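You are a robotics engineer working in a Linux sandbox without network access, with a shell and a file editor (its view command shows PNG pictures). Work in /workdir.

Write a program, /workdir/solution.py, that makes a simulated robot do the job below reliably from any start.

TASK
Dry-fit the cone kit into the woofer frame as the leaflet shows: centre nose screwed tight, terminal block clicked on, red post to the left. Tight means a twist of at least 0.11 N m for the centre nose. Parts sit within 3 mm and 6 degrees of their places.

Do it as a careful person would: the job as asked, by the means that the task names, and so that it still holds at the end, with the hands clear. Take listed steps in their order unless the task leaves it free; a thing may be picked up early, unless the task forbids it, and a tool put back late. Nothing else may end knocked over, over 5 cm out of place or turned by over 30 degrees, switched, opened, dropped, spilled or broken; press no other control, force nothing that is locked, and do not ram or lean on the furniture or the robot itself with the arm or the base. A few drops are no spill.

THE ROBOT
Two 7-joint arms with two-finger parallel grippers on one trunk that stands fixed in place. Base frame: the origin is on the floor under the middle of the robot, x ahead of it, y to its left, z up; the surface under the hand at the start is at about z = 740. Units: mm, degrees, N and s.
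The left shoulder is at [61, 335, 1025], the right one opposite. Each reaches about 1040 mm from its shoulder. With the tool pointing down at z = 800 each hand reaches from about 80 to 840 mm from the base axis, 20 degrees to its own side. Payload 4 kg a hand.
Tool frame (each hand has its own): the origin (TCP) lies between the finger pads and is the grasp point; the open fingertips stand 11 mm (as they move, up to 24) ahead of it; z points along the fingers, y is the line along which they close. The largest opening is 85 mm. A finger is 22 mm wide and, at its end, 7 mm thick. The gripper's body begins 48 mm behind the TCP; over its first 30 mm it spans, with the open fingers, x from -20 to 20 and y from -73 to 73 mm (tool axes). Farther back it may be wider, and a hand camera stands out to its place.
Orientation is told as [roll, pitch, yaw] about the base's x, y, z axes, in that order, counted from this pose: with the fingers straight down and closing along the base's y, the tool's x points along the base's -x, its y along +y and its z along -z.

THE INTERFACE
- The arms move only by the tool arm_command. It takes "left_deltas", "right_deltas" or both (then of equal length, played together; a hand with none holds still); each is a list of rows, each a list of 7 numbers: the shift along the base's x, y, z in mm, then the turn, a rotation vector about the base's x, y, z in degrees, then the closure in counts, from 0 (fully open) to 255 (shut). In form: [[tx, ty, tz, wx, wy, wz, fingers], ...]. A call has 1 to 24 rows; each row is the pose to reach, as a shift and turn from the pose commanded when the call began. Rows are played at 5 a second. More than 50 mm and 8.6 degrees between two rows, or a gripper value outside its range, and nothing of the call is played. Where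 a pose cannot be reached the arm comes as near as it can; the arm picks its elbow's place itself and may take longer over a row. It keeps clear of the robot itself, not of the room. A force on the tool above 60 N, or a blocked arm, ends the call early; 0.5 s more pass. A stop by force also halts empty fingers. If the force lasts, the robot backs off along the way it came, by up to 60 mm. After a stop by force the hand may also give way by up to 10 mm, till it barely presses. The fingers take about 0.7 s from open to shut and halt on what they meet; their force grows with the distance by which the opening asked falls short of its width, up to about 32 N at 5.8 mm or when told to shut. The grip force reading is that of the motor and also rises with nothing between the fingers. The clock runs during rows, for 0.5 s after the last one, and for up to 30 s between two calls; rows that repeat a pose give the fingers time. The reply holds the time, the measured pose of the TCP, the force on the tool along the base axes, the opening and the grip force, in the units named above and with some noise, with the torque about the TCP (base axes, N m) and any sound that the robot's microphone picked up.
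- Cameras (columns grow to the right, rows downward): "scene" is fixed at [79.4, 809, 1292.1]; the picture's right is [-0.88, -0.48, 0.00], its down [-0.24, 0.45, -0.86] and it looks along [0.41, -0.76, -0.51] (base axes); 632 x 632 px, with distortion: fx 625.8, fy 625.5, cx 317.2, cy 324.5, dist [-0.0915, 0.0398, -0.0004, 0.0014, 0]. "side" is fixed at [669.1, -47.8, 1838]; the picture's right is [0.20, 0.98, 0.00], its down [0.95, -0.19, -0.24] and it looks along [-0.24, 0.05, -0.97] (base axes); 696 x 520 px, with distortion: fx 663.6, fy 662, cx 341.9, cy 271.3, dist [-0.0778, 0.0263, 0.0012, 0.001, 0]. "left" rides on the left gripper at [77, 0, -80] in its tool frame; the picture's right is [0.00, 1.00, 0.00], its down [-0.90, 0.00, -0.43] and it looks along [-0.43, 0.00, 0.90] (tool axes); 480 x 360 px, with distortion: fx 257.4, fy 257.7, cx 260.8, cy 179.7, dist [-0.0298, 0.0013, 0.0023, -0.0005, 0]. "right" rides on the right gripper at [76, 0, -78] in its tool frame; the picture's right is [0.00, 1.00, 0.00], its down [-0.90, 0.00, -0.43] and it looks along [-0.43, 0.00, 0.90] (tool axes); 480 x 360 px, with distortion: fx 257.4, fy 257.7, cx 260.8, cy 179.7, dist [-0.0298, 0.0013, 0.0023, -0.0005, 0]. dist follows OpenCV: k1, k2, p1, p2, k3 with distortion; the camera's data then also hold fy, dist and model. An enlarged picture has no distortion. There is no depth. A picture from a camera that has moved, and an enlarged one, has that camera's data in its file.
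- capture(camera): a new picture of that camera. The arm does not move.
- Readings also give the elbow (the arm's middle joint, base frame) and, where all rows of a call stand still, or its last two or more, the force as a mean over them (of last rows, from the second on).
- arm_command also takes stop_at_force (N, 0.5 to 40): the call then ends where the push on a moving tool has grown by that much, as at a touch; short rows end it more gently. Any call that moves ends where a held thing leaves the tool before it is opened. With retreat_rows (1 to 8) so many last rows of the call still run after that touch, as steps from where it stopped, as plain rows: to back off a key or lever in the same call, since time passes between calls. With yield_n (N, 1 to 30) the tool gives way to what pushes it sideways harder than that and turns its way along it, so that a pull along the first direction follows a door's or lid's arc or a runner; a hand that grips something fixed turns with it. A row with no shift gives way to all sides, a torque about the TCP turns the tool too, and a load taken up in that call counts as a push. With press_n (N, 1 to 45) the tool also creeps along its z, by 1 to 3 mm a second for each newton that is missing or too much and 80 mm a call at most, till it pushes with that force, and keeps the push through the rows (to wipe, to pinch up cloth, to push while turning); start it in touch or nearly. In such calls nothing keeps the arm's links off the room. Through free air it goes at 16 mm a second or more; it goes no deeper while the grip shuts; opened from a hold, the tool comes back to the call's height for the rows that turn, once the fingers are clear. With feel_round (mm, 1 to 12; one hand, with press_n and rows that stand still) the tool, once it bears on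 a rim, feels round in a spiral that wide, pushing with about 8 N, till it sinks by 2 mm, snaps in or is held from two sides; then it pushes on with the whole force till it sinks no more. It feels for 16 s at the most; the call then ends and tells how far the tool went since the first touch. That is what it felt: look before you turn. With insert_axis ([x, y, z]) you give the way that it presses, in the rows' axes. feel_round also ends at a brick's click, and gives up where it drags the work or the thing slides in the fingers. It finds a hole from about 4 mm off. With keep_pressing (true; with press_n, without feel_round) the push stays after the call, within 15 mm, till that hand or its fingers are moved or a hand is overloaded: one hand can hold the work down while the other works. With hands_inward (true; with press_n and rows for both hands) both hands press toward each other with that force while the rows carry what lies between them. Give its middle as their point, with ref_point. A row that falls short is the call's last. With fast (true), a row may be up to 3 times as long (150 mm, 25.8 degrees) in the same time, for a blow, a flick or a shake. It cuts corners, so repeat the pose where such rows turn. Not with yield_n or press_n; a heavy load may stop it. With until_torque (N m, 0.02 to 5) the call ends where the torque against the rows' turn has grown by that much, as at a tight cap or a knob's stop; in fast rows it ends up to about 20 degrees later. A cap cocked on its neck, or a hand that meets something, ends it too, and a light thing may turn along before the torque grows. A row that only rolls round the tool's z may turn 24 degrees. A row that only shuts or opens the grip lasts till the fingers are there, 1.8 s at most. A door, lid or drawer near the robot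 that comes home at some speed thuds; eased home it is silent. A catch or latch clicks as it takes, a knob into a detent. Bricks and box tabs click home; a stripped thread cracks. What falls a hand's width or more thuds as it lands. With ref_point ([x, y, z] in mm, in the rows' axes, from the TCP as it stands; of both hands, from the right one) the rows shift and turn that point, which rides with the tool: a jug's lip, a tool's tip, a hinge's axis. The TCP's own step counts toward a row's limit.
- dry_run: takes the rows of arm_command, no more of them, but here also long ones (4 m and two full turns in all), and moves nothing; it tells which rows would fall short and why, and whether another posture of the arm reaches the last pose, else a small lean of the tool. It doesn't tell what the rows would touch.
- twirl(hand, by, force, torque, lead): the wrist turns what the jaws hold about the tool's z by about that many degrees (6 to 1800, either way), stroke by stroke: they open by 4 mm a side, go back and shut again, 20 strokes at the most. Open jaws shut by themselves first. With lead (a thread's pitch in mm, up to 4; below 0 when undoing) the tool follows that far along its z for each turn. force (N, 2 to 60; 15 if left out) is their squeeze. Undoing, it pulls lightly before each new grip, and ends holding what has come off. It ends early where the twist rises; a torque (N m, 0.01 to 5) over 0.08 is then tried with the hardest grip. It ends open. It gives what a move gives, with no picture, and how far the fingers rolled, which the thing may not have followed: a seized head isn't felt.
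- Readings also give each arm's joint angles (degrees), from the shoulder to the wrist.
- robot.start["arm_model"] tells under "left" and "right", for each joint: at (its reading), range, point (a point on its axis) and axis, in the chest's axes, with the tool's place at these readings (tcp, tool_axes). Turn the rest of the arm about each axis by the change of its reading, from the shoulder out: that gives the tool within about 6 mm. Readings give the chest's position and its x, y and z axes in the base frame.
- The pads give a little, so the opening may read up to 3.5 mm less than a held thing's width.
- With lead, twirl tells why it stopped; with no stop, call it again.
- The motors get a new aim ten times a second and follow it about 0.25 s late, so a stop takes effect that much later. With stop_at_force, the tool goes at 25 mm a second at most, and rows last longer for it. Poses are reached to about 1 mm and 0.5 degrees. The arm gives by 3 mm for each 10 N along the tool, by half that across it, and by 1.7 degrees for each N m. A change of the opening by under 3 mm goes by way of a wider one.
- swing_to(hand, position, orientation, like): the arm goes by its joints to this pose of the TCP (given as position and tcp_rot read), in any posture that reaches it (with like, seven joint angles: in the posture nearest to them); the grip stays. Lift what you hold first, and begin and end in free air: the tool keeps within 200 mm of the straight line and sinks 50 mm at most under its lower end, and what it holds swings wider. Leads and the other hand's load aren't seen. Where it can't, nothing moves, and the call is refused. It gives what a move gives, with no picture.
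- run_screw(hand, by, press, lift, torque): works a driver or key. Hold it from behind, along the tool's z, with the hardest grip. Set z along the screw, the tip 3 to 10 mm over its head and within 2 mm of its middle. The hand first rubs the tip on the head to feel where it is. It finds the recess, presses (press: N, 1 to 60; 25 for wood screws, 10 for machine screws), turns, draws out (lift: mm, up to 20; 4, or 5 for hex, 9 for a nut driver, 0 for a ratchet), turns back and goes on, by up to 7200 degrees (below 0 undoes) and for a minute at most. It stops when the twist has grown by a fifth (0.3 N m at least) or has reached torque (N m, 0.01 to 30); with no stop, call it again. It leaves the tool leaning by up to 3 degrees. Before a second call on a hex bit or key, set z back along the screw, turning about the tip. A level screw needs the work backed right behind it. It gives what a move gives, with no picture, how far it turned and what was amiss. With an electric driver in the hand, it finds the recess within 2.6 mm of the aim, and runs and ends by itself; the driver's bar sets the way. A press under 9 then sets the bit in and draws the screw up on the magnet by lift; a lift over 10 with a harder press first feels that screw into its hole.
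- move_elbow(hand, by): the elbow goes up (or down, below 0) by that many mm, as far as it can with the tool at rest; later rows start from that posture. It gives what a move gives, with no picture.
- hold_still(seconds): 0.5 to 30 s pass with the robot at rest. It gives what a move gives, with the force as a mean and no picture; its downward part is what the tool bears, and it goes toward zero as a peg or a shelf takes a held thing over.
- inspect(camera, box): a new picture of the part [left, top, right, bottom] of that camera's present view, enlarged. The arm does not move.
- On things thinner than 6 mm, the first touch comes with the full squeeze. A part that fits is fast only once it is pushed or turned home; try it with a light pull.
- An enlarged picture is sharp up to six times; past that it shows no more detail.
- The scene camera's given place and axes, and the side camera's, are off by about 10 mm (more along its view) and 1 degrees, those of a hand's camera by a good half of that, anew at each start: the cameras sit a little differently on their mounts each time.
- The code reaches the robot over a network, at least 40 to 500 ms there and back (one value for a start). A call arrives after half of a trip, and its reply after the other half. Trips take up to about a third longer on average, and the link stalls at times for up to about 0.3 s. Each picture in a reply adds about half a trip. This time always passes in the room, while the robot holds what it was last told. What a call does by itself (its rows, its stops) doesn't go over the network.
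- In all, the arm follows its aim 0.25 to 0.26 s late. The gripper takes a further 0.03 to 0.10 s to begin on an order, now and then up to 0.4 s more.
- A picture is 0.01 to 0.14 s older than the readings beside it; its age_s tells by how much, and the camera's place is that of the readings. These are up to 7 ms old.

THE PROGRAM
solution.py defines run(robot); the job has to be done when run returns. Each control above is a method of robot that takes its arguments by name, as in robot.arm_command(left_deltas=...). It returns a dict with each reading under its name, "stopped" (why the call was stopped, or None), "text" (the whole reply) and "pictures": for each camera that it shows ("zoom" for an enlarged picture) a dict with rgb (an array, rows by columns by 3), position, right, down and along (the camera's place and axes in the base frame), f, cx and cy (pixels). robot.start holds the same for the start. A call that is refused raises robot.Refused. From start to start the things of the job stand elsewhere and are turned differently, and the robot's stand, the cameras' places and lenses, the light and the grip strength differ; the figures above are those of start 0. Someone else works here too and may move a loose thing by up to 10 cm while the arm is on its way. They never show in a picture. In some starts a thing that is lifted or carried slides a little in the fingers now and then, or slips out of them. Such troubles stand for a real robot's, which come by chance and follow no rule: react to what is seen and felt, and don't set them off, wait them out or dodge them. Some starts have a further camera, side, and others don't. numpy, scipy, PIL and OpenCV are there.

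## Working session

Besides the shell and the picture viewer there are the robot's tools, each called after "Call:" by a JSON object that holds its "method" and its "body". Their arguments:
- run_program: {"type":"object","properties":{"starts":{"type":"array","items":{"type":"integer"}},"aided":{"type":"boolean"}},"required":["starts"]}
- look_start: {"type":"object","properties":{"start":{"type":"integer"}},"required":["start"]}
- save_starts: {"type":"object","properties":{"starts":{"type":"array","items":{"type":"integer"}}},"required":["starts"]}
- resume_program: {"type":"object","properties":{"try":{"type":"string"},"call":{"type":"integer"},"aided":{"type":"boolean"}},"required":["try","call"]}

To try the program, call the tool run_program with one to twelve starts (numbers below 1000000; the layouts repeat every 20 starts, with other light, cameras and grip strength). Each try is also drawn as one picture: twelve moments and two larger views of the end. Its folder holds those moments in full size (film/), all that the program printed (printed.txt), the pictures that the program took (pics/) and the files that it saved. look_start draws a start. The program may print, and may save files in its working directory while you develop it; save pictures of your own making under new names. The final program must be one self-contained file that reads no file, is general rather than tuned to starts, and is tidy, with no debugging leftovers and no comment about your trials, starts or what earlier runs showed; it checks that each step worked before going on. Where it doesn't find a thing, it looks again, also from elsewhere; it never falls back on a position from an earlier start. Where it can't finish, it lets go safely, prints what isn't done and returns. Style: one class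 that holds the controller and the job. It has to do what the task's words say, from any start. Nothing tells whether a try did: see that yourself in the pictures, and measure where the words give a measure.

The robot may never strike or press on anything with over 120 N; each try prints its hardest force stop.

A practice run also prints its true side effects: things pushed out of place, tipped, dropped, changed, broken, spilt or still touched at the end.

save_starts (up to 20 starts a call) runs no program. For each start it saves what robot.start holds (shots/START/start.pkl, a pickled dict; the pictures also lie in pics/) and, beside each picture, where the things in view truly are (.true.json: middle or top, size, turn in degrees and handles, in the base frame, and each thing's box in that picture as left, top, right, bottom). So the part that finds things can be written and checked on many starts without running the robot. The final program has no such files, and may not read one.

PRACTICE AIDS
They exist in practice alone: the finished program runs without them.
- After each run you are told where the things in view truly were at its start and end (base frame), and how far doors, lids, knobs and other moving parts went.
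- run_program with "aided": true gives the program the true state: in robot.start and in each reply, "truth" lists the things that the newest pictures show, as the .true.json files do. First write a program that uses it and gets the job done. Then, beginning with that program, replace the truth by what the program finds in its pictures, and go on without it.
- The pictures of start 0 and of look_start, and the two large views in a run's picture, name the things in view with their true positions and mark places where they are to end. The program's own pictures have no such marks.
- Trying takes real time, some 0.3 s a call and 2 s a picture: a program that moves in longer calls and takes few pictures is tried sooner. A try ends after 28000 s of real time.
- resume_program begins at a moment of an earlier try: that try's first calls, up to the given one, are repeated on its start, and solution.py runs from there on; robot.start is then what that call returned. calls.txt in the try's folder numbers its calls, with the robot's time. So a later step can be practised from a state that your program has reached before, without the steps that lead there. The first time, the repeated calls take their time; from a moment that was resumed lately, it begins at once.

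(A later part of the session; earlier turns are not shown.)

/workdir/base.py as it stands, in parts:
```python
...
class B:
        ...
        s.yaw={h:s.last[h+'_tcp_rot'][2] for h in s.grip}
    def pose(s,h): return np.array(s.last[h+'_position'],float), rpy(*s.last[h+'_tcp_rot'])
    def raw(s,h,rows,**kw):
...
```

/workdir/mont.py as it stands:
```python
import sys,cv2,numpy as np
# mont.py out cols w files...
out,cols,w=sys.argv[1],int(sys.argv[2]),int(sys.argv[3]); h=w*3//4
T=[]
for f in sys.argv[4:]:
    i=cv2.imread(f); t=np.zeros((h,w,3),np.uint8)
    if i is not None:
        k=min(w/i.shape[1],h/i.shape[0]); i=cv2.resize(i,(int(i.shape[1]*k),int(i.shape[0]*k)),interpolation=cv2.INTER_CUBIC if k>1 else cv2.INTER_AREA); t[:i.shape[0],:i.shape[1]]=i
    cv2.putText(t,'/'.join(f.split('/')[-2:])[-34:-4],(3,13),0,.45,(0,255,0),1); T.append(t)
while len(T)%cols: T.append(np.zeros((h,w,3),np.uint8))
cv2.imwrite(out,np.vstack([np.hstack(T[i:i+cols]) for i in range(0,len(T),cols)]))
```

Call:
{"method": "run_program", "body": {"starts": [0]}}

```text
start 0: the program ran to its end; ended at 93 s after 71 calls; force stops 0; side effects: none; picture: runs/004_start0/film.png
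truly, at the start (base frame, mm): voice coil middle [595.0, -3.0, 769.0], turned 69.0 degrees; spider ring middle [417.0, 442.0, 746.0], turned -2.0 degrees; woofer cone middle [387.0, 259.0, 755.0], turned -1.0 degrees; treble cone middle [548.0, -85.0, 750.0], turned 114.0 degrees; gasket arc middle [414.0, -143.0, 745.0], turned -142.0 degrees; gasket arc middle [470.0, -402.0, 745.0], turned 118.0 degrees; gasket arc middle [543.0, -230.0, 745.0], turned 81.0 degrees; gasket arc middle [359.0, -275.0, 745.0], turned 64.0 degrees; centre nose middle [660.0, -270.0, 760.0], turned 178.0 degrees; terminal block middle [642.0, -324.0, 750.0], turned -57.0 degrees; woofer frame middle [466.0, 60.0, 782.0], turned -90.0 degrees; leaflet middle [799.0, 97.0, 873.0], turned -95.0 degrees
truly, at the end (base frame, mm): voice coil middle [595.0, -3.0, 769.0], turned 69.0 degrees; spider ring middle [417.0, 442.0, 746.0], turned -2.0 degrees; woofer cone middle [387.0, 259.0, 755.0], turned -1.0 degrees; treble cone middle [548.0, -85.0, 750.0], turned 114.0 degrees; gasket arc middle [414.0, -143.0, 745.0], turned -142.0 degrees; gasket arc middle [470.0, -402.0, 745.0], turned 118.0 degrees; gasket arc middle [543.0, -230.0, 745.0], turned 81.0 degrees; gasket arc middle [359.0, -275.0, 745.0], turned 64.0 degrees; centre nose middle [660.0, -270.0, 760.0], turned 178.0 degrees; terminal block middle [642.0, -324.0, 750.0], turned -57.0 degrees; bezel ring middle [360.0, 620.0, 755.0], turned -90.0 degrees; round grille middle [460.0, 620.0, 744.0], turned -90.0 degrees; torn driver middle [560.0, 620.0, 754.0], turned -90.0 degrees; woofer frame middle [466.0, 60.0, 782.0], turned -90.0 degrees

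[0.3, 0, 0] t 57.8 [301.8, 400.1, 849.3] [-0.1, 0.0, 90.0] F [-0.4, -0.1, 0.0] M [-0.02, 0.02, 0.01] w 85.2 0.1 el [145.1, 395.4, 1432.1] q7 93.9  
[-0.3, 0, 0] t 58.5 [301.8, 400.0, 849.3] [-0.1, 0.0, 90.0] F [0.0, -0.3, -0.2] M [0.02, 0.01, 0.04] w 85.2 0.1 el [145.1, 395.4, 1432.1] q7 93.9  
[0, 0.3, 0] t 59.3 [301.3, 401.2, 849.3] [-0.1, 0.0, 90.0] F [-0.5, 0.5, -1.0] M [-0.01, 0.05, 0.03] w 85.2 0.1 el [145.8, 397.4, 1431.6] q7 94.1  
[0, -0.3, 0] t 60.1 [301.3, 401.2, 849.3] [-0.1, 0.0, 90.0] F [-0.3, 0.4, 0.0] M [0.01, -0.01, 0.03] w 85.2 0.1 el [145.8, 397.4, 1431.6] q7 94.1  
[1, 0, 0] t 60.8 [302.6, 400.5, 850.1] [-0.1, 0.0, 90.0] F [-0.3, -0.8, 0.1] M [0.02, -0.03, 0.02] w 85.2 0.1 el [145.8, 397.4, 1431.6] q7 94.0  
[-1, 0, 0] t 61.6 [301.6, 400.2, 849.2] [-0.1, 0.0, 90.0] F [-0.3, -0.3, -0.9] M [0.01, -0.01, 0.0] w 85.2 0.2 el [147.8, 396.4, 1430.8] q7 93.9  
R0 t 64.4 [512.0, 59.3, 944.1] [0.0, 0.0, 0.1] F [0.29, 0.54, -0.24] M [0.0, 0.04, 0.02] w 85.3 0.0 el [370.9, -218.6, 1286.4] q7 117.3  
R1 t 67.2 [523.7, -15.5, 915.7] [-0.2, 24.7, -60.2] F [-0.04, 0.17, -0.08] M [0.0, 0.01, -0.01] w 85.3 0.0 el [390.4, -356.0, 1284.8] q7 80.5  
R2 t 70.1 [464.2, 35.3, 944.2] [0.2, 0.5, -119.9] F [-0.51, 0.04, 0.01] M [0.0, -0.03, -0.03] w 85.3 0.0 el [290.7, -208.4, 1358.9] q7 6.6  
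R3 t 72.8 [447.3, 59.6, 942.2] [-0.2, -0.2, 179.9] F [-0.32, -0.04, 0.24] M [0.0, -0.04, -0.01] w 85.3 0.1 el [258.1, -169.1, 1359.1] q7 -49.2  
R4 t 74.5 [404.4, 60.9, 925.4] [0.2, 20.1, -179.8] F [0.47, 0.29, 0.0] M [0.0, 0.03, -0.02] w 85.3 0.1 el [166.2, -157.8, 1394.9] q7 -73.1  
R5 t 78.2 [479.9, 64.0, 947.6] [0.1, -14.9, -90.2] F [0.11, -0.27, -0.09] M [0.0, 0.01, -0.02] w 85.3 0.1 el [319.9, -126.8, 1284.3] q7 31.6  
R6 t 81.1 [525.9, 34.3, 935.1] [0.0, 9.9, -29.9] F [-0.08, -0.07, 0.34] M [-0.02, 0.0, -0.01] w 85.3 0.0 el [389.8, -244.0, 1271.2] q7 98.5  
[300, -100, 850] t 83.5 [303.2, -102.7, 848.5] [0.1, -0.2, -90.1] F [-0.6, -0.4, 0.9] M [0.02, 0.0, -0.01] w 85.3 0.0 el [225.6, -276.8, 1409.1] q7 25.2  
[300, -400, 850] t 85.8 [297.3, -403.5, 852.5] [0.0, 0.2, -90.0] F [-0.5, 0.9, 0.8] M [0.0, 0.0, -0.05] w 85.3 0.1 el [131.8, -410.4, 1431.1] q7 90.1  
[600, -400, 850] t 88.0 [599.5, -393.1, 848.7] [-0.2, 0.0, -90.0] F [-0.4, -0.3, -0.9] M [-0.03, 0.05, -0.02] w 85.3 0.0 el [340.9, -439.6, 1322.1] q7 81.0  
[750, -300, 850] t 89.6 [751.9, -302.5, 847.7] [-0.2, 0.0, -90.0] F [0.5, -0.1, 0.8] M [0.03, -0.01, 0.03] w 85.3 0.0 el [444.0, -357.1, 1192.3] q7 81.2
```

```bash
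cd /workdir; ls runs
```

```text
002_start0
003_start0
004_start0
```

```bash
cd /workdir/runs/004_start0; head -24 printed.txt | cut -c1-700; python3 ../../mont.py ../../pics/m1.png 4 400 L?.png R?.png wall1.png wall2.png
```

```text
['stopped', 'text', 'taken', 'pictures']
L0 t 1.9 [512.1, 58.9, 944.5] [0.0, 0.0, 0.0] F [0.66, -0.1, -0.1] M [-0.01, -0.02, -0.03] w 85.0 0.0 el [312.5, 275.7, 1355.1] q7 133.2  
L1 t 4.8 [523.4, 134.2, 918.2] [0.0, 24.7, 59.8] F [0.01, -0.44, -0.21] M [0.04, 0.02, 0.01] w 85.0 0.1 el [336.0, 366.1, 1338.2] q7 106.9  
L2 t 7.7 [462.6, 87.1, 941.0] [0.1, 0.5, 120.3] F [-0.24, 0.07, 0.41] M [0.03, -0.01, -0.01] w 85.0 0.0 el [231.6, 246.0, 1399.7] q7 26.9  
L3 t 10.3 [449.1, 61.5, 942.8] [0.0, -0.1, 179.9] F [-0.03, -0.31, -0.06] M [0.02, -0.03, -0.01] w 85.0 0.0 el [210.8, 203.6, 1396.2] q7 -29.3  
L4 t 12.0 [404.5, 59.5, 925.7] [-0.1, 19.8, -180.0] F [0.06, 0.1, 0.08] M [0.01, 0.02, -0.03] w 85.0 0.0 el [119.7, 211.6, 1423.8] q7 -54.9  
L5 t 15.7 [479.1, 54.4, 945.9] [0.1, -15.1, 89.8] F [0.18, 0.27, 0.08] M [0.05, 0.02, -0.01] w 85.0 0.1 el [281.6, 191.0, 1355.2] q7 41.0  
L6 t 18.6 [526.9, 87.6, 935.3] [-0.1, 10.1, 30.0] F [0.17, 0.18, 0.29] M [0.02, 0.0, 0.01] w 85.0 0.1 el [345.7, 313.0, 1332.2] q7 112.8  
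free t 21.5 [299.2, 401.5, 899.3] [0.0, 0.2, 90.2] F [-1.0, -0.7, -0.1] M [0.0, 0.01, -0.01] w 85.0 0.1 el [95.0, 362.4, 1443.3] q7 103.3  
{'stopped': None, 'text': 'left hand would fall short: row 2 (row 2: joint 4 at its end (1 is at the shoulder); short by 112.0 mm and 0.0 degrees; no clear posture reaches the last pose from here)', 'left hand would fall short': 'row 2 (row 2: joint 4 at its end (1 is at the shoulder); short by 112.0 mm and 0.0 degrees; no clear posture reaches the last pose from here)', 'pictures': {}}
touch g0 t 26.9 [302.8, 397.6, 750.8] [0.0, 0.1, 90.1] F [0.3, 0.9, 1.5] M [0.0, 0.0, 0.0] w 85.0 0.0 el [281.9, 406.7, 1373.8] q7 85.6 stopped in row 14 (left hand): the force on the tool changed by as much as was asked; the commanded pose now lies on the row's line, as far along as the tool got {'stopped in row 14 (left hand)': "the force on the tool changed by as much as was asked; the commanded pose now lies on the row's line, as far along as the tool got"}
  still t 28.0 [302.7, 397.6, 750.9] [0.1, 0.1, 90.1] F [0.17, -0.27, 0.26] M [-0.01, 0.0, 0.01] w 85.0 0.1 el [281.9, 406.7, 1373.8] q7 85.6  
touch g100 t 32.3 [301.6, 400.3, 760.5] [-0.3, -0.1, 89.6] F [-0.1, 0.2, 0.3] M [0.0, 0.03, 0.01] w 52.3 0.0 el [268.9, 407.1, 1383.5] q7 85.7 stopped in row 8 (left hand): the force on the tool changed by as much as was asked; the commanded pose now lies on the row's line, as far along as the tool got {'stopped in row 8 (left hand)': "the force on the tool changed by as much as was asked; the commanded pose now lies on the row's line, as far along as the tool got"}
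  still t 33.4 [301.5, 400.3, 760.6] [-0.3, -0.1, 89.6] F [0.2, -0.09, 0.39] M [-0.01, 0.02, -0.01] w 52.3 0.2 el [268.9, 407.1, 1383.5] q7 85.7  
touch g150 t 37.5 [299.3, 400.1, 763.2] [0.2, 0.1, 90.2] F [0.5, -0.8, 0.4] M [0.01, 0.0, -0.03] w 35.0 0.1 el [263.1, 408.4, 1382.1] q7 85.3 stopped in row 7 (left hand): the force on the tool changed by as much as was asked; the commanded pose now lies on the row's line, as far along as the tool got {'stopped in row 7 (left hand)': "the force on the tool changed by as much as was asked; the commanded pose now lies on the row's line, as far along as the tool got"}
  still t 38.6 [299.3, 400.1, 763.2] [0.2, 0.1, 90.2] F [0.07, 0.16, 0.1] M [0.01, 0.0, 0.01] w 35.0 0.1 el [263.1, 408.4, 1382.1] q7 85.3  
touch g200 t 42.8 [299.9, 400.9, 764.2] [0.1, 0.1, 90.2] F [0.4, -0.4, 0.5] M [-0.04, -0.04, 0.01] w 18.3 0.0 el [260.3, 413.0, 1383.2] q7 85.0 stopped in row 8 (left hand): the force on the tool changed by as much as was asked; the commanded pose now lies on the row's line, as far along as the tool got {'stopped in row 8 (left hand)': "the force on the tool changed by as much as was asked; the commanded pose now lies on the row's line, as far along as the tool got"}
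  still t 43.9 [299.8, 400.9, 764.2] [0.2, 0.1, 90.2] F [-0.13, -0.41, 0.27] M [0.04, 0.02, 0.02] w 18.3 0.0 el [260.3, 413.0, 1383.2] q7 85.0  
touch g230 t 48.1 [300.5, 398.4, 764.4] [0.0, -0.1, 90.3] F [-0.7, -0.1, -0.3] M [-0.02, 0.01, 0.01] w 9.0 0.1 el [263.3, 406.4, 1386.0] q7 84.1 stopped in row 7 (left hand): the force on the tool changed by as much as was asked; the commanded pose now lies on the row's line, as far along as the tool got {'stopped in row 7 (left hand)': "the force on the tool changed by as much as was asked; the commanded pose now lies on the row's line, as far along as the tool got"}
  still t 49.1 [300.6, 398.5, 764.4] [0.0, -0.1, 90.3] F [0.01, -0.22, -0.01] M [0.01, 0.01, 0.02] w 9.0 0.0 el [263.3, 406.4, 1386.0] q7 84.1  
touch g255 t 53.3 [301.1, 400.4, 763.9] [0.3, 0.1, 89.9] F [-0.5, -0.4, 0.2] M [-0.04, 0.04, -0.03] w 0.2 25.9 el [261.0, 412.2, 1387.3] q7 84.3 stopped in row 8 (left hand): the force on the tool changed by as much as was asked; the commanded pose now lies on the row's line, as far along as the tool got {'stopped in row 8 (left hand)': "the force on the tool changed by as much as was asked; the commanded pose now lies on the row's line, as far along as the tool got"}
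  still t 54.4 [300.9, 400.4, 763.9] [0.3, 0.1, 89.9] F [0.25, -0.03, 0.1] M [-0.01, 0.04, -0.01] w 0.2 25.8 el [261.0, 412.2, 1387.3] q7 84.4  
[0.3, 0, 0] t 57.0 [300.8, 399.6, 849.1] [-0.1, 0.0, 90.0] F [0.4, -0.5, 0.3] M [-0.03, -0.01, -0.01] w 85.2 0.1 el [142.5, 393.0, 1433.9] q7 93.8  
[0.3, 0, 0] t 57.8 [301.8, 400.1, 849.3] [-0.1, 0.0, 90.0] F [-0.4, -0.1, 0.0] M [-0.02, 0.02, 0.01] w 85.2 0.1 el [145.1, 395.4, 1432.1] q7 93.9  
```

View /workdir/pics/m1.png

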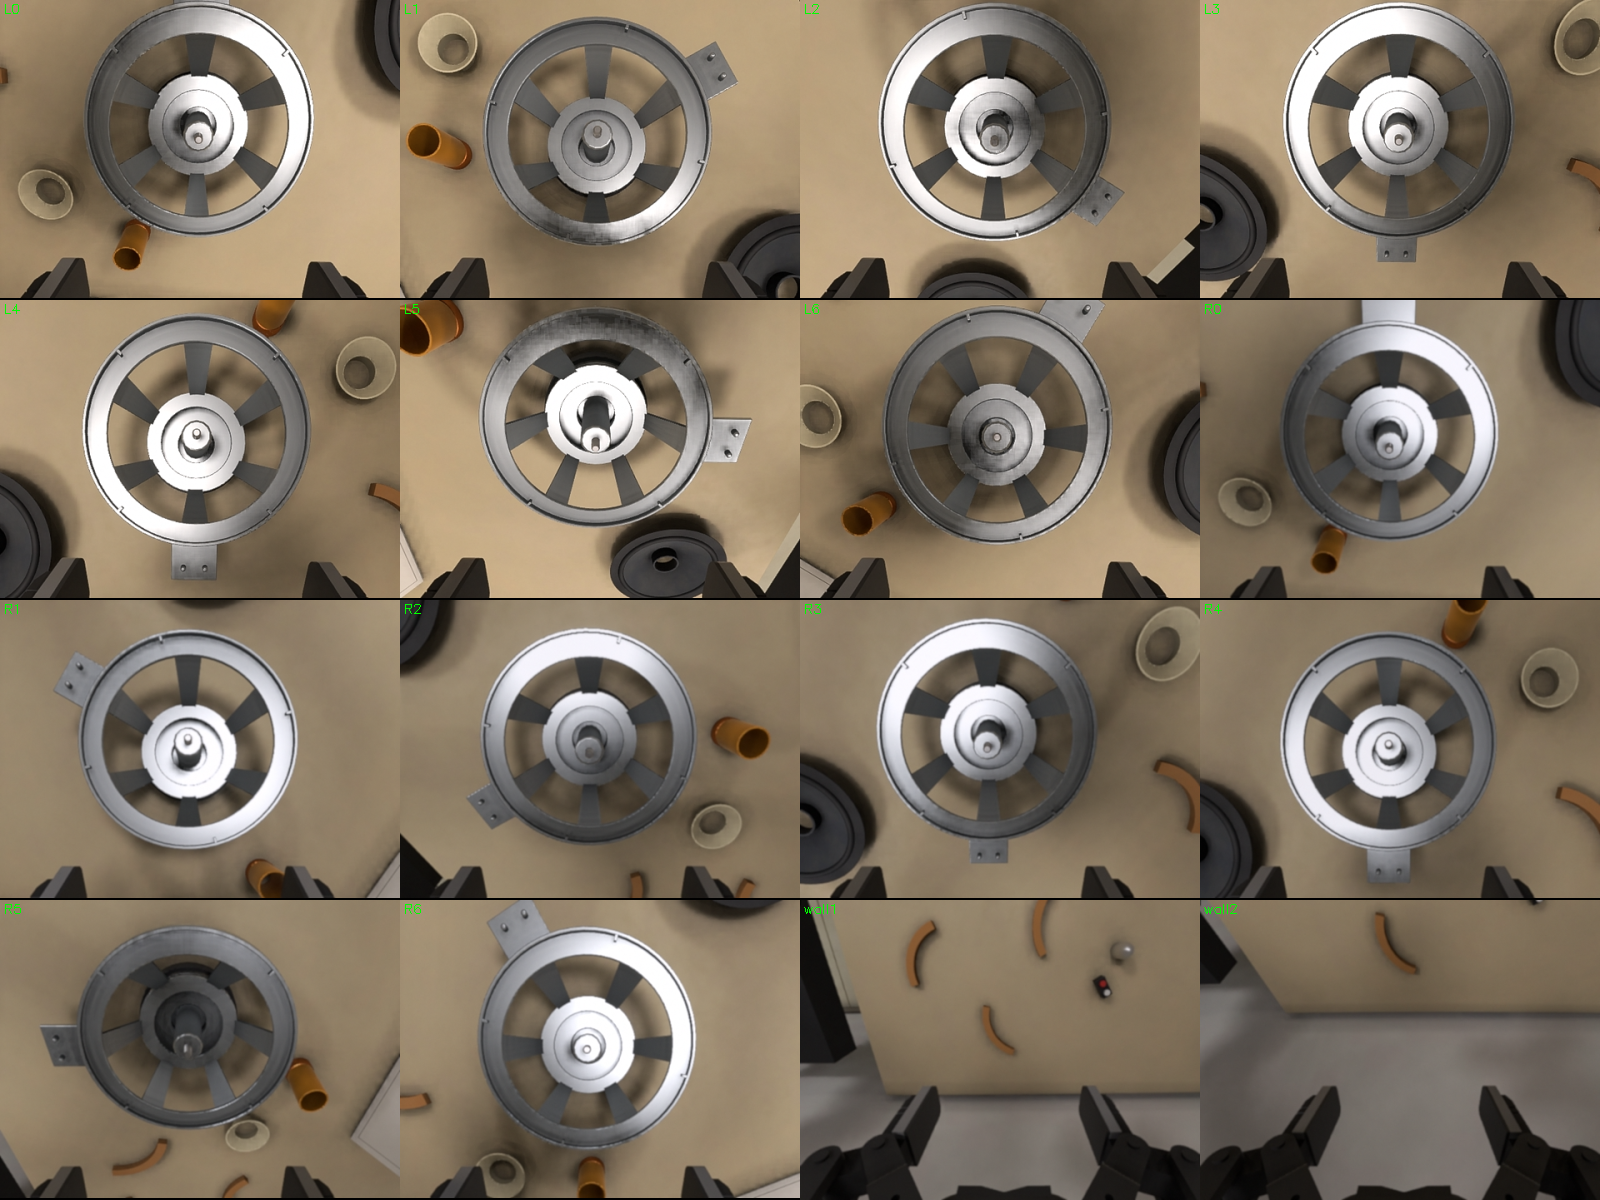

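```bash
cd /workdir; cat > vis.py <<'E'
import numpy as np, cv2, pickle
from scipy.spatial.transform import Rotation as Rot
from scipy.optimize import least_squares
from scipy.ndimage import map_coordinates, gaussian_filter1d
class View:
    def __init__(s,pic,mount=None):
        s.rgb=pic['rgb']; s.pic=pic; s.img=cv2.GaussianBlur(pic['rgb'].astype(np.float32),(0,0),0.8)
        s.p0=np.array(pic['position'],float); A=np.array([pic['right'],pic['down'],pic['along']],float).T
        s.A0=Rot.from_matrix(A).as_matrix()
        s.f=np.array([pic['f'],pic.get('fy',pic['f'])]); s.c=np.array([pic['cx'],pic['cy']]); s.dist=pic.get('dist')
        s.set(np.zeros(6) if mount is None else mount)
    def set(s,m):
        s.p=s.p0+s.A0@m[:3]; s.A=s.A0@Rot.from_rotvec(m[3:],degrees=True).as_matrix()
    def proj(s,P):
        d=(np.asarray(P,float)-s.p)@s.A; xy=d[...,:2]/np.maximum(d[...,2:],1e-3)
        if s.dist is not None:
            k1,k2,p1,p2,k3=s.dist; x,y=xy[...,0],xy[...,1]; r=np.minimum(x*x+y*y,4); k=1+r*(k1+r*(k2+r*k3))
            xy=np.stack([x*k+2*p1*x*y+p2*(r+2*x*x),y*k+p1*(r+2*y*y)+2*p2*x*y],-1)
        return xy*s.f+s.c
    def sample(s,uv,img=None):
        img=s.img if img is None else img
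        return cv2.remap(img,uv[...,0].astype(np.float32),uv[...,1].astype(np.float32),cv2.INTER_CUBIC,borderMode=cv2.BORDER_REPLICATE)
    def ortho(s,c,z,half,res):
        n=int(2*half/res); g=half-(np.arange(n)+.5)*res
        X,Y=np.meshgrid(c[0]+g,c[1]+g,indexing='ij')
        return s.sample(s.proj(np.stack([X,Y,np.full_like(X,z)],-1)),s.rgb)
    def hit(s,uv,z):
        xy=(np.array(uv,float)-s.c)/s.f
        d=np.concatenate([xy,np.ones_like(xy[...,:1])],-1)@s.A.T
        return s.p+d*((z-s.p[2])/d[...,2:])
def load(f,m=None): return View(pickle.load(open(f,'rb')),m)
def circle(c,r,z,ang): 
    return np.stack([c[0]+r*np.cos(ang),c[1]+r*np.sin(ang),np.zeros_like(ang)+z],-1)
def wall(v,c,r,zl,zh,outer,ang):
    rad=np.stack([np.cos(ang),np.sin(ang)],-1); f=((v.p[:2]-(np.array(c[:2])+r*rad))*rad).sum(1)*(1 if outer else -1)>0
    return circle(c,r,np.where(f,zl,zh),ang)
def normals(v,P,ang):
    t=np.stack([-np.sin(ang),np.cos(ang),0*ang],-1); u=v.proj(P); d=v.proj(P+.1*t)-u
    n=np.stack([d[:,1],-d[:,0]],-1); n/=np.linalg.norm(n,axis=1,keepdims=True)
    o=v.proj(P+.1*np.stack([np.cos(ang),np.sin(ang),0*ang],-1))-u
    return u,n*np.sign((n*o).sum(1))[:,None]
def edges(v,u,n,reach,chroma=0):
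    t=np.arange(-reach-3,reach+3.01,.5); pr=v.sample(u[:,None]+t[None,:,None]*n[:,None])
    if chroma:
        ch=np.log((pr[...,0]+8)/(pr[...,2]+8)); g=chroma*np.gradient(gaussian_filter1d(ch,2,axis=1),axis=1)*200
    else: g=np.linalg.norm(np.gradient(pr,axis=1),axis=2)*2
    w=g*np.exp(-.5*(t/reach)**2); w[:,:6]=-1; w[:,-6:]=-1
    pk=(g>=np.roll(g,1,1))&(g>=np.roll(g,-1,1)); w[~pk]=-1
    k=np.clip(w.argmax(1),1,len(t)-2); i=np.arange(len(u)); a,b,c=g[i,k-1],g[i,k],g[i,k+1]
    off=t[k]+.5*np.clip(.5*(a-c)/(a-2*b+c-1e-9),-.5,.5)
    H,W=v.img.shape[:2]
    ok=(w[i,k]>3)&(u[:,0]>reach)&(u[:,0]<W-reach)&(u[:,1]>reach)&(u[:,1]<H-reach)
    return u+off[:,None]*n,ok
E
cat > cal1.py <<'E'
from vis import *
V={h:[load(f'runs/004_start0/{h}{i}.pkl') for i in range(7)] for h in 'LR'}
ang=np.radians(np.arange(0,360,3.))
x=np.r_[np.zeros(12),480,60, 61,803,806, 79,803,811]
def model(x,v): 
    c=x[12:14]; return [(wall(v,c,x[14],x[15],x[16],False,ang),-1),(wall(v,c,x[17],x[18],x[19],True,ang),1)]
for reach,chroma in ((25,1),(12,1),(5,1),(3,1),(2,0),(2,0)):
    M=[]
    for k,h in enumerate('LR'):
        for v in V[h]:
            v.set(x[6*k:6*k+6])
            for j,(P,s) in enumerate(model(x,v)):
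                u,n=normals(v,P,ang); e,ok=edges(v,u,n,reach,s*chroma); M.append((k,v,j,e,n,ok))
    def res(x):
        o=[]
        for k,v,j,e,n,ok in M:
            v.set(x[6*k:6*k+6]); o.append((((v.proj(model(x,v)[j][0])-e)*n).sum(1))[ok])
        return np.concatenate(o)
    r=least_squares(res,x,loss='cauchy',f_scale=max(.4,reach/6),x_scale='jac'); x=r.x
    print(reach,np.round(x,2).tolist(),np.median(abs(r.fun)))
np.save('cal0.npy',x)
for k,h in enumerate('LR'):
    for v in V[h]:
        MM=[m for m in M if m[1] is v]
        def rs(d):
            y=x.copy(); y[12:14]+=d[:2]; y[[15,16,18,19]]+=d[2]; v.set(x[6*k:6*k+6])
            return np.concatenate([(((v.proj(model(y,v)[j][0])-e)*n).sum(1))[ok] for _,_,j,e,n,ok in MM])
        r=least_squares(rs,np.zeros(3),loss='cauchy',f_scale=.4); print(h,r.x.round(2),np.median(abs(r.fun)).round(2))
E
python3 cal1.py
```

```text
25 [0.25, 30.27, -86.1, 0.42, -0.04, -1.22, 4.82, 17.66, -106.61, -0.8, 0.19, 1.08, 480.02, 60.58, 86.94, 814.86, 816.62, 109.32, 832.0, 822.44] 0.8316760886307533
12 [0.55, 30.15, -88.83, 0.27, -0.1, -1.21, 7.39, 19.98, -108.34, -0.47, 0.11, -0.34, 480.08, 60.65, 87.85, 814.81, 817.85, 110.31, 824.89, 822.49] 0.7766693253489971
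5 [-0.72, 31.53, -89.73, 0.43, 0.12, -1.28, 1.87, 16.88, -109.83, -1.0, 1.62, -2.38, 480.35, 61.01, 88.07, 815.34, 816.89, 110.47, 822.24, 823.07] 0.6083490044571229
3 [-1.56, 28.16, -75.35, 0.5, 0.36, -1.59, 1.76, 13.33, -94.72, -1.01, 1.88, -3.07, 480.44, 61.22, 83.97, 814.89, 817.05, 105.34, 822.56, 822.19] 0.4848246019000034
2 [1.28, 18.84, -51.19, -0.02, 0.03, -2.49, -1.62, 3.85, -69.74, -1.84, 2.93, -5.05, 480.32, 61.04, 77.52, 813.92, 816.31, 96.02, 818.78, 821.11] 0.5017015454568541
2 [2.49, 16.22, -49.14, -0.43, 0.16, -4.0, -1.21, 3.84, -67.37, -1.75, 2.96, -5.55, 480.33, 61.07, 76.87, 813.85, 815.71, 95.18, 820.13, 820.45] 0.49817464261482625
L [-0.01  0.42 -0.12] 0.34
L [-0.12 -0.14 -0.39] 0.28
L [0.16 0.48 1.36] 0.5
L [-0.19  0.05  0.55] 0.36
L [0.15 0.13 0.24] 0.41
L [ 0.2   0.04 -0.29] 0.49
L [ 0.1   0.43 -0.07] 0.44
R [-0.27 -0.08 -0.57] 0.43
R [ 0.05 -0.4   0.58] 0.48
R [-0.1  -0.94 -0.61] 0.66
R [-0.18 -0.78 -1.76] 0.57
R [-0.24 -1.34 -1.79] 0.68
R [ 0.12  0.02 -0.09] 0.35
R [-0.07 -0.33  0.66] 0.31
```

```bash
cd /workdir; python3 - <<'E'
s=open('cal1.py').read()
s=s.replace("        return np.concatenate(o)\n","        return np.concatenate(o+[(x[:12]/np.tile([5,5,5,.6,.6,.6],2))*.3,[(x[17]-79)*30]])\n")
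s=s.replace("r=least_squares(res,x,loss='cauchy',f_scale=max(.4,reach/6),x_scale='jac'); x=r.x","""fs=max(.4,reach/6); w=np.ones(len(res(x)))
    for it in range(4):
        r=least_squares(lambda y:res(y)*w,x,x_scale='jac'); x=r.x; f=res(x); w=1/np.sqrt(1+(f/fs)**2); w[-13:]=1
    r.fun=f""")
s=s.replace("61,803,806, 79,803,811","63,808,811, 79,808,815")
open('cal1.py','w').write(s)
E
python3 cal1.py
```

```text
25 [-0.3, 6.52, -2.8, 0.2, 0.19, -1.55, 2.19, -1.2, -18.19, -0.65, 0.69, 0.37, 480.03, 60.46, 62.93, 812.36, 815.66, 79.03, 825.97, 818.03] 0.9859306284913427
12 [0.76, 6.3, -2.66, 0.16, -0.13, -1.35, 3.92, -0.41, -17.53, -0.43, 0.51, -0.59, 480.03, 60.48, 62.94, 812.39, 815.71, 79.02, 821.75, 817.93] 0.9326665027112983
5 [1.03, 6.98, -2.53, 0.33, -0.35, -0.77, 2.97, -0.04, -17.76, -0.33, 0.8, -0.79, 480.1, 60.6, 62.96, 812.53, 815.64, 79.01, 821.38, 817.97] 0.8304087162662874
3 [0.41, 7.24, -2.63, 0.35, -0.18, -0.89, 3.14, -0.51, -18.13, -0.43, 0.66, -0.32, 480.22, 60.77, 62.98, 812.69, 815.16, 79.0, 820.2, 818.08] 0.7556759827944092
2 [3.36, 7.18, -2.89, 0.32, -1.21, 0.17, 2.3, -1.89, -19.77, -0.84, 1.05, -1.19, 480.2, 60.77, 63.58, 812.48, 815.06, 79.0, 819.98, 817.73] 0.6309949569828146
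2 [4.69, 6.19, -2.83, 0.11, -1.47, -0.18, 3.09, -2.28, -20.05, -0.95, 0.91, -1.51, 480.17, 60.68, 63.57, 812.89, 814.46, 79.0, 819.18, 816.95] 0.6205439502096248
L [-0.05  0.74  0.16] 0.48
L [ 0.06 -0.03 -0.34] 0.35
L [0.18 0.11 0.55] 0.34
L [0.14 0.3  0.42] 0.22
L [ 0.52  0.04 -1.02] 0.45
L [0.04 0.28 0.01] 0.34
L [-0.05  0.66 -0.33] 0.42
R [-0.34 -0.34 -0.01] 0.49
R [-0.25 -0.3   0.49] 0.42
R [ 0.06 -0.44 -0.22] 0.56
R [ 0.13 -0.3  -0.62] 0.45
R [-0.22 -0.67  0.19] 0.39
R [0.08 0.11 0.23] 0.46
R [-0.31 -0.03 -0.13] 0.47
```

```bash
cd /workdir; cat > ov.py <<'E'
from vis import *
x=np.load('cal0.npy')
T=[]
ang=np.radians(np.arange(0,360,3.))
for k,h,i in((0,'L',0),(0,'L',5),(1,'R',0),(1,'R',5)):
    v=load(f'runs/004_start0/{h}{i}.pkl',x[6*k:6*k+6]); c=x[12:14]
    im=cv2.resize(v.rgb[...,::-1],None,fx=2,fy=2,interpolation=cv2.INTER_CUBIC).copy()
    for P in (wall(v,c,x[14],x[15],x[16],False,ang),wall(v,c,x[17],x[18],x[19],True,ang),np.array([[*c,824],[595,-3,798],[548,-85,760]])):
        for u in v.proj(P): cv2.circle(im,tuple(np.round((u*2+.5)*16).astype(int)),16,(0,0,255),-1,shift=4)
    T.append(im[:640,:800]); print(v.rgb.shape,v.f,v.c)
cv2.imwrite('pics/m1.png',np.vstack([np.hstack(T[:2]),np.hstack(T[2:])]))
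E
python3 ov.py
```

```text
(358, 480, 3) [360.2 360.2] [233.4 259.3]
(358, 480, 3) [360.2 360.2] [233.4 259.3]
(358, 480, 3) [360.2 360.2] [233.4 259.3]
(358, 480, 3) [360.2 360.2] [233.4 259.3]
```

View /workdir/pics/m1.png

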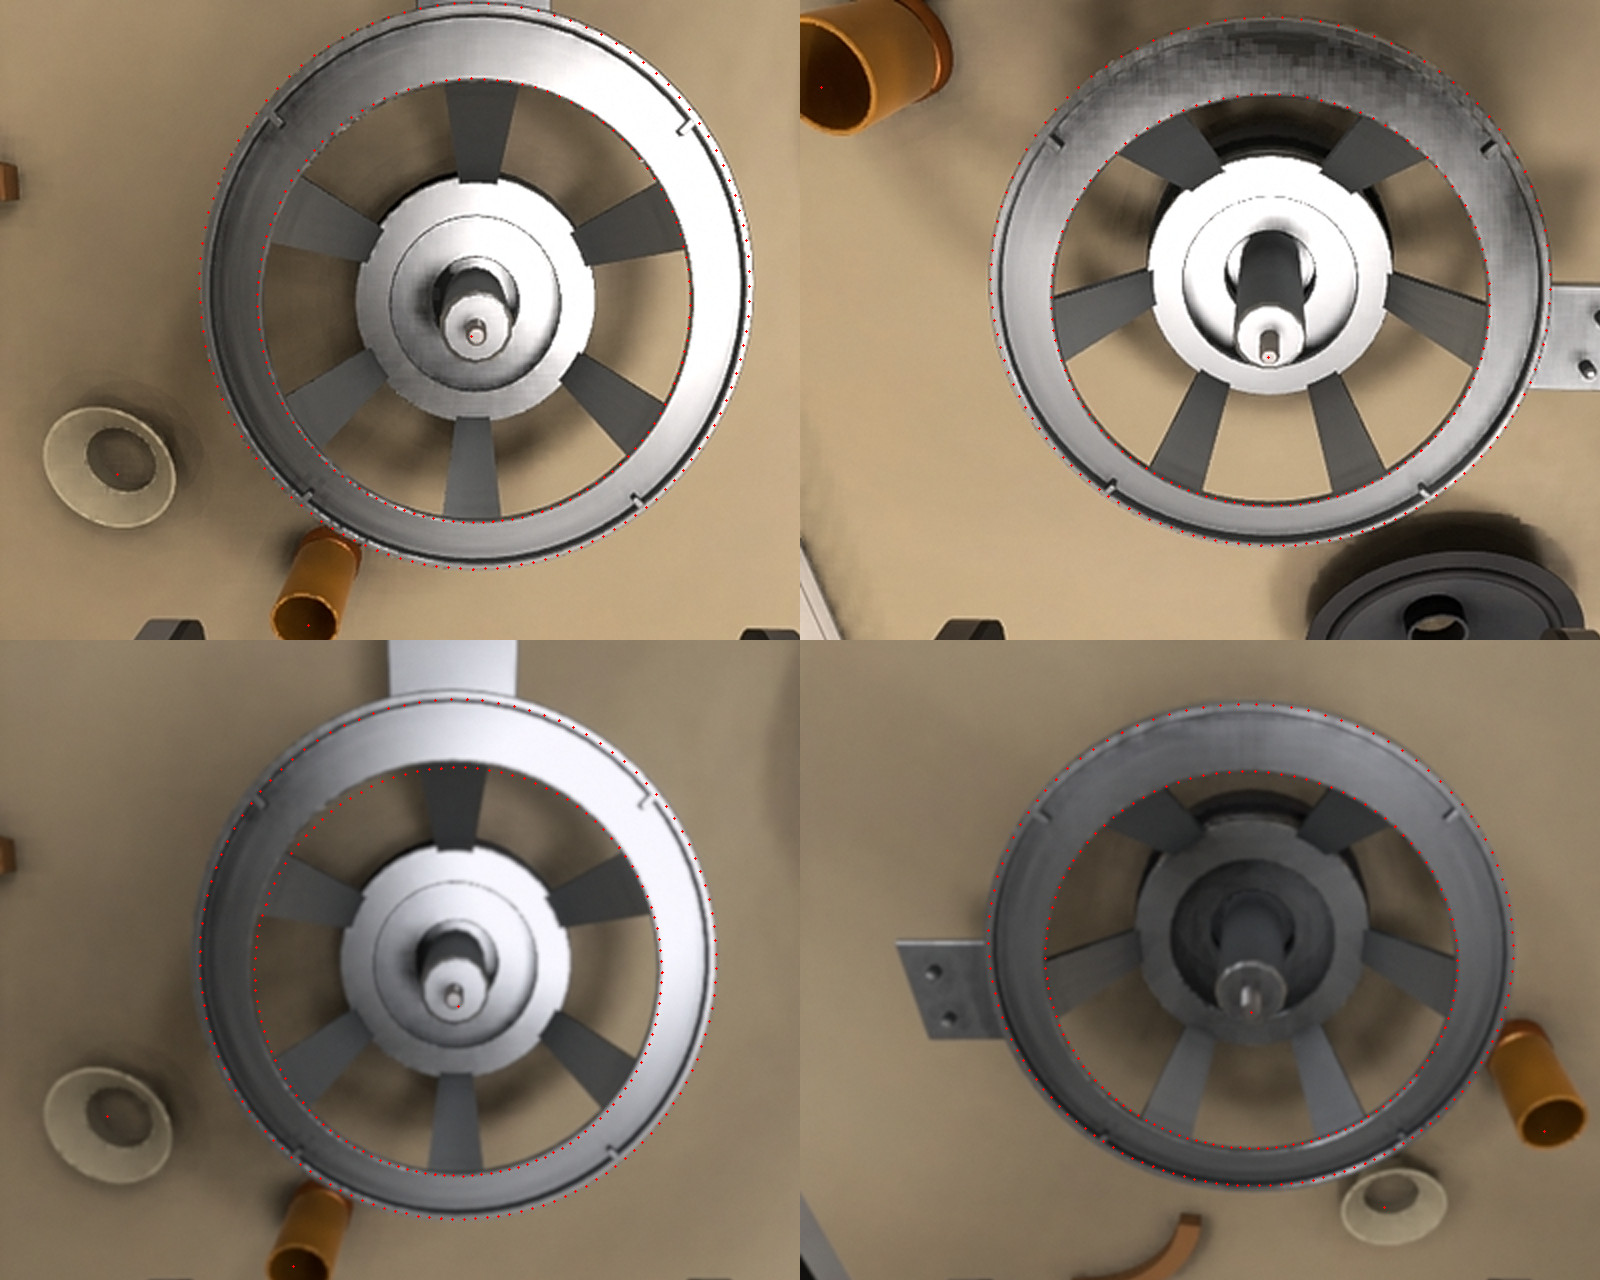

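```bash
cd /workdir; cat >> vis.py <<'E'
def edges2(v,u,n,reach,key,sig=1.0,thr=1.5):
    t=np.arange(-reach-4,reach+4.01,.5); pr=v.sample(u[:,None]+t[None,:,None]*n[:,None])
    if key is None: g=np.linalg.norm(gaussian_filter1d(pr,2*sig,axis=1,order=1),axis=2)*2
    else: g=gaussian_filter1d(pr@np.array(key,np.float32),2*sig,axis=1,order=1)*2
    w=g*np.exp(-.5*(t/reach)**2); w[:,:8]=-1; w[:,-8:]=-1
    pk=(g>=np.roll(g,1,1))&(g>=np.roll(g,-1,1)); w[~pk]=-1
    k=np.clip(w.argmax(1),1,len(t)-2); i=np.arange(len(u)); a,b,c=g[i,k-1],g[i,k],g[i,k+1]
    off=t[k]+.5*np.clip(.5*(a-c)/(a-2*b+c-1e-9),-.5,.5)
    H,W=v.img.shape[:2]; e=u+off[:,None]*n
    ok=(w[i,k]>thr)&(e[:,0]>3)&(e[:,0]<W-4)&(e[:,1]>3)&(e[:,1]<H-4)
    return e,ok
def irls(res,x,fs,nprior,it=4):
    w=np.ones(len(res(x)))
    for _ in range(it):
        f=res(x); w=1/np.sqrt(1+(f/fs)**2)
        if nprior: w[-nprior:]=1
        r=least_squares(lambda y:res(y)*w,x,x_scale='jac',max_nfev=6); x=r.x
    return x,res(x),r
E
cat > cal2.py <<'E'
from vis import *
V={h:[load(f'runs/004_start0/{h}{i}.pkl') for i in range(7)] for h in 'LR'}
V['L']+=[load(f'runs/003_start0/{n}.pkl') for n in ('frame_top','frame_obl','frame_top_full','tab_full','pole_full','tab')]+[load('runs/002_start0/lz0.pkl'),load('shots/0/pics/x.pkl')]
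V['R']+=[load('shots/0/pics/y.pkl'),load('runs/003_start0/coil_obl_full.pkl')]
ang=np.radians(np.arange(0,360,3.))
names='cx cy ri zil zih ro zol zoh'.split()
x=np.r_[0,6,-2,0,0,0, 2,-1,-16,0,0,0, 480,60, 63,810,813, 79,810,817, 595,-3,12.7,548,-85,25]
K=np.array([1,0,-1.])
def model(x,v): 
    c=x[12:14]; return [(wall(v,c,x[14],x[15],x[16],False,ang),-K),(wall(v,c,x[17],x[18],x[19],True,ang),K),(circle(x[23:25],x[25],760,ang),-np.array([.3,.4,.3]))]
for reach in (15,8,5,3,3,2,2):
    M=[]
    for k,h in enumerate('LR'):
        for v in V[h]:
            v.set(x[6*k:6*k+6])
            for j,(P,s) in enumerate(model(x,v)):
                u,n=normals(v,P,ang); e,ok=edges2(v,u,n,reach,s); M.append((k,v,j,e,n,ok))
    def res(x):
        o=[];last=None
        for k,v,j,e,n,ok in M:
            if v is not last: v.set(x[6*k:6*k+6]); mo=model(x,v); last=v
            o.append((((v.proj(mo[j][0])-e)*n).sum(1))[ok])
        return np.concatenate(o+[(x[:12]/np.tile([5,5,10,.6,.6,.6],2))*.3,[(x[17]-79)*.3]])
    x,f,r=irls(res,x,max(.4,reach/6),13,3)
    print(reach,np.round(x,2).tolist(),np.median(abs(f)).round(3))
np.save('cal0.npy',x)
for k,h in enumerate('LR'):
    for v in V[h]:
        MM=[m for m in M if m[1] is v]
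        def rs(d):
            y=x.copy(); y[12:14]+=d[:2]; y[[15,16,18,19]]+=d[2]; v.set(x[6*k:6*k+6])
            return np.concatenate([(((v.proj(model(y,v)[j][0])-e)*n).sum(1))[ok] for _,_,j,e,n,ok in MM if j<2])
        r=least_squares(rs,np.zeros(3),loss='cauchy',f_scale=.4); print(h,r.x.round(2),np.median(abs(r.fun)).round(2),end=' | ')
E
python3 -c "
import pickle
d=pickle.load(open('shots/0/start.pkl','rb'))['pictures']
pickle.dump(d['left'],open('shots/0/pics/x.pkl','wb'));pickle.dump(d['right'],open('shots/0/pics/y.pkl','wb'))"
time python3 cal2.py
```

```text
15 [-0.57, 5.46, -2.54, -0.06, -0.04, -0.7, 4.33, -0.82, -16.51, -0.46, 0.25, -0.01, 480.13, 60.6, 63.05, 810.91, 815.24, 78.65, 814.53, 818.1, 6429541.13, 1055457.22, -5822337.53, 547.96, -84.81, 26.1] 0.631
8 [-0.48, 5.74, -2.82, -0.02, -0.04, -0.8, 4.51, -1.29, -16.82, -0.57, 0.26, -0.13, 480.22, 60.72, 63.15, 810.92, 814.85, 78.77, 814.59, 818.12, -781802003.72, -313463606.14, 880988502.79, 548.32, -84.9, 26.27] 0.565
5 [-0.62, 5.9, -2.86, -0.0, 0.02, -0.86, 4.64, -1.96, -16.84, -0.69, 0.28, -0.24, 480.33, 60.9, 63.16, 810.96, 814.67, 78.8, 814.56, 818.15, 81130664517.16, 32916651503.82, 75983894168.41, 548.59, -84.75, 26.28] 0.48
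3 [-0.95, 6.07, -2.95, 0.01, 0.12, -0.95, 4.88, -2.83, -16.8, -0.83, 0.28, -0.4, 480.43, 61.06, 63.18, 811.06, 814.6, 78.86, 814.69, 818.21, 1027840870726.58, 3493986543322.52, -1176661078423.79, 548.94, -84.43, 26.25] 0.388
3 [-1.18, 6.17, -3.13, 0.01, 0.19, -0.99, 5.19, -3.28, -16.78, -0.91, 0.26, -0.49, 480.45, 61.12, 63.23, 811.09, 814.65, 78.93, 814.98, 818.25, -9262474482006.06, -9201625979462.35, -1348527833033.42, 549.15, -84.3, 26.23] 0.338
2 [-1.34, 6.19, -3.22, 0.01, 0.23, -1.01, 5.47, -3.55, -16.59, -0.95, 0.23, -0.56, 480.48, 61.17, 63.26, 811.11, 814.61, 78.97, 815.1, 818.25, 9182326133692.0, 4579413857755.56, 23395574356441.86, 549.25, -84.21, 26.22] 0.272
2 [-1.37, 6.18, -3.23, 0.0, 0.24, -1.01, 5.7, -3.51, -16.35, -0.94, 0.2, -0.59, 480.49, 61.18, 63.28, 811.1, 814.59, 78.99, 815.12, 818.24, 64424644826023.59, -40985701153346.22, -86133712165553.89, 549.26, -84.2, 26.22] 0.263
L [-0.2   0.2   0.01] 0.12 | L [ 0.13 -0.21  0.01] 0.12 | L [0.01 0.   0.06] 0.11 | L [-0.16  0.01  0.07] 0.15 | L [0.03 0.11 0.3 ] 0.11 | L [ 0.03 -0.1   0.08] 0.17 | L [-0.04  0.14 -0.19] 0.1 | L [ 0.23 -0.01 -0.1 ] 0.11 | L [-0.14  0.22 -0.04] 0.11 | L [ 0.2  -0.24 -0.13] 0.1 | L [ 0.95  0.13 -0.28] 0.13 | L [ 0.16 -0.03 -0.12] 0.12 | L [-1.32  0.5   2.09] 0.07 | L [-0.23  0.16  0.33] 0.07 | L [ 0.08 -0.34 -0.44] 0.08 | R [-1.56 -1.11 -1.85] 0.16 | R [-1.23 -0.54 -1.59] 0.24 | R [-0.06 -1.52 -1.69] 0.15 | R [ 0.1  -2.29 -1.46] 0.19 | R [-0.05 -2.57 -2.18] 0.18 | R [-0.08 -1.45 -1.58] 0.23 | R [-1.54 -0.59 -1.85] 0.15 | R [-1.4   0.92 -3.88] 0.23 | R [-2.81 -0.82 -1.59] 0.26 | 
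real	0m25.545s
user	0m32.817s
sys	0m0.227s
```

```bash
cd /workdir; cat > cal3.py <<'E'
from vis import *
import sys
V={h:[load(f'runs/004_start0/{h}{i}.pkl') for i in range(7)] for h in 'LR'}
V['L']+=[load(f'runs/003_start0/{n}.pkl') for n in ('frame_top','frame_obl','frame_top_full','tab_full','pole_full')]+[load('runs/002_start0/lz0.pkl'),load('shots/0/pics/x.pkl')]
V['R']+=[load('shots/0/pics/y.pkl'),load('runs/003_start0/coil_obl_full.pkl')]
ang=np.radians(np.arange(0,360,3.))
K=np.array([1,0,-1.])
def model(x,v): 
    c=x[6:8]; return [(wall(v,c,x[8],x[9],x[10],False,ang),-K),(wall(v,c,x[11],x[12],x[13],True,ang),K),(circle(x[14:16],x[16],x[17],ang),-np.array([.3,.4,.3]))]
for h,m in (('L',[-1,6,-3,0,0,-1]),('R',[4,-1,-16,-.5,0,0])):
    x=np.r_[m,480,60,63,811,814,79,811,818,548,-85,26,760]
    for reach in (10,6,4,3,2,2):
        M=[]
        for v in V[h]:
            v.set(x[:6])
            for j,(P,s) in enumerate(model(x,v)):
                u,n=normals(v,P,ang); e,ok=edges2(v,u,n,reach,s); M.append((v,j,e,n,ok))
        def res(x):
            o=[];last=None
            for v,j,e,n,ok in M:
                if v is not last: v.set(x[:6]); mo=model(x,v); last=v
                o.append((((v.proj(mo[j][0])-e)*n).sum(1))[ok])
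            return np.concatenate(o+[(x[:6]/np.array([5,5,10,.6,.6,.6]))*.3,[(x[11]-79)*.3]])
        x,f,r=irls(res,x,max(.4,reach/6),7,3)
    print(h,np.round(x,2).tolist(),np.median(abs(f)).round(3))
    np.save(f'cal0{h}.npy',x)
    for v in V[h]:
        MM=[m for m in M if m[0] is v]
        def rs(d):
            y=x.copy(); y[6:8]+=d[:2]; y[[9,10,12,13]]+=d[2]; v.set(x[:6])
            return np.concatenate([(((v.proj(model(y,v)[j][0])-e)*n).sum(1))[ok] for _,j,e,n,ok in MM if j<2])
        r=least_squares(rs,np.zeros(3),loss='cauchy',f_scale=.4); print(r.x.round(2),np.median(abs(r.fun)).round(2),end=' | ')
    print()
E
time python3 cal3.py
```

```text
L [-1.48, 6.23, -3.25, 0.0, 0.26, -1.01, 480.52, 61.23, 63.3, 811.08, 814.0, 79.08, 818.3, 818.11, 549.33, -84.18, 26.22, 759.92] 0.182
[-0.17  0.14 -0.06] 0.14 | [ 0.1  -0.28 -0.07] 0.12 | [-0.04  0.01 -0.01] 0.11 | [-0.25 -0.03  0.01] 0.14 | [-0.01  0.07  0.22] 0.11 | [ 0.02 -0.13  0.08] 0.12 | [-0.04  0.1  -0.27] 0.11 | [ 0.19 -0.06 -0.23] 0.11 | [-0.02  0.19 -0.1 ] 0.11 | [ 0.17 -0.28 -0.26] 0.09 | [0.29 0.08 0.11] 0.11 | [ 0.09 -0.1  -0.06] 0.12 | [-0.21  0.08  0.3 ] 0.08 | [ 0.13 -0.37 -0.57] 0.1 | 
R [4.08, 1.09, -16.04, -0.12, 0.26, 0.07, 479.47, 59.34, 63.01, 810.89, 812.66, 78.94, 817.08, 817.31, 547.74, -85.71, 26.31, 759.33] 0.214
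[ 0.11 -0.01 -0.06] 0.12 | [-0.18 -0.15  0.33] 0.11 | [-0.06 -0.17 -0.3 ] 0.19 | [0.29 0.05 0.06] 0.13 | [-0.16  0.05  0.03] 0.14 | [ 0.23 -0.25 -0.15] 0.12 | [-0.14  0.2  -0.06] 0.17 | [-0.24 -0.34 -0.07] 0.22 | [-0.24 -0.4   0.4 ] 0.19 | 
real	0m12.409s
user	0m19.865s
sys	0m0.179s
```

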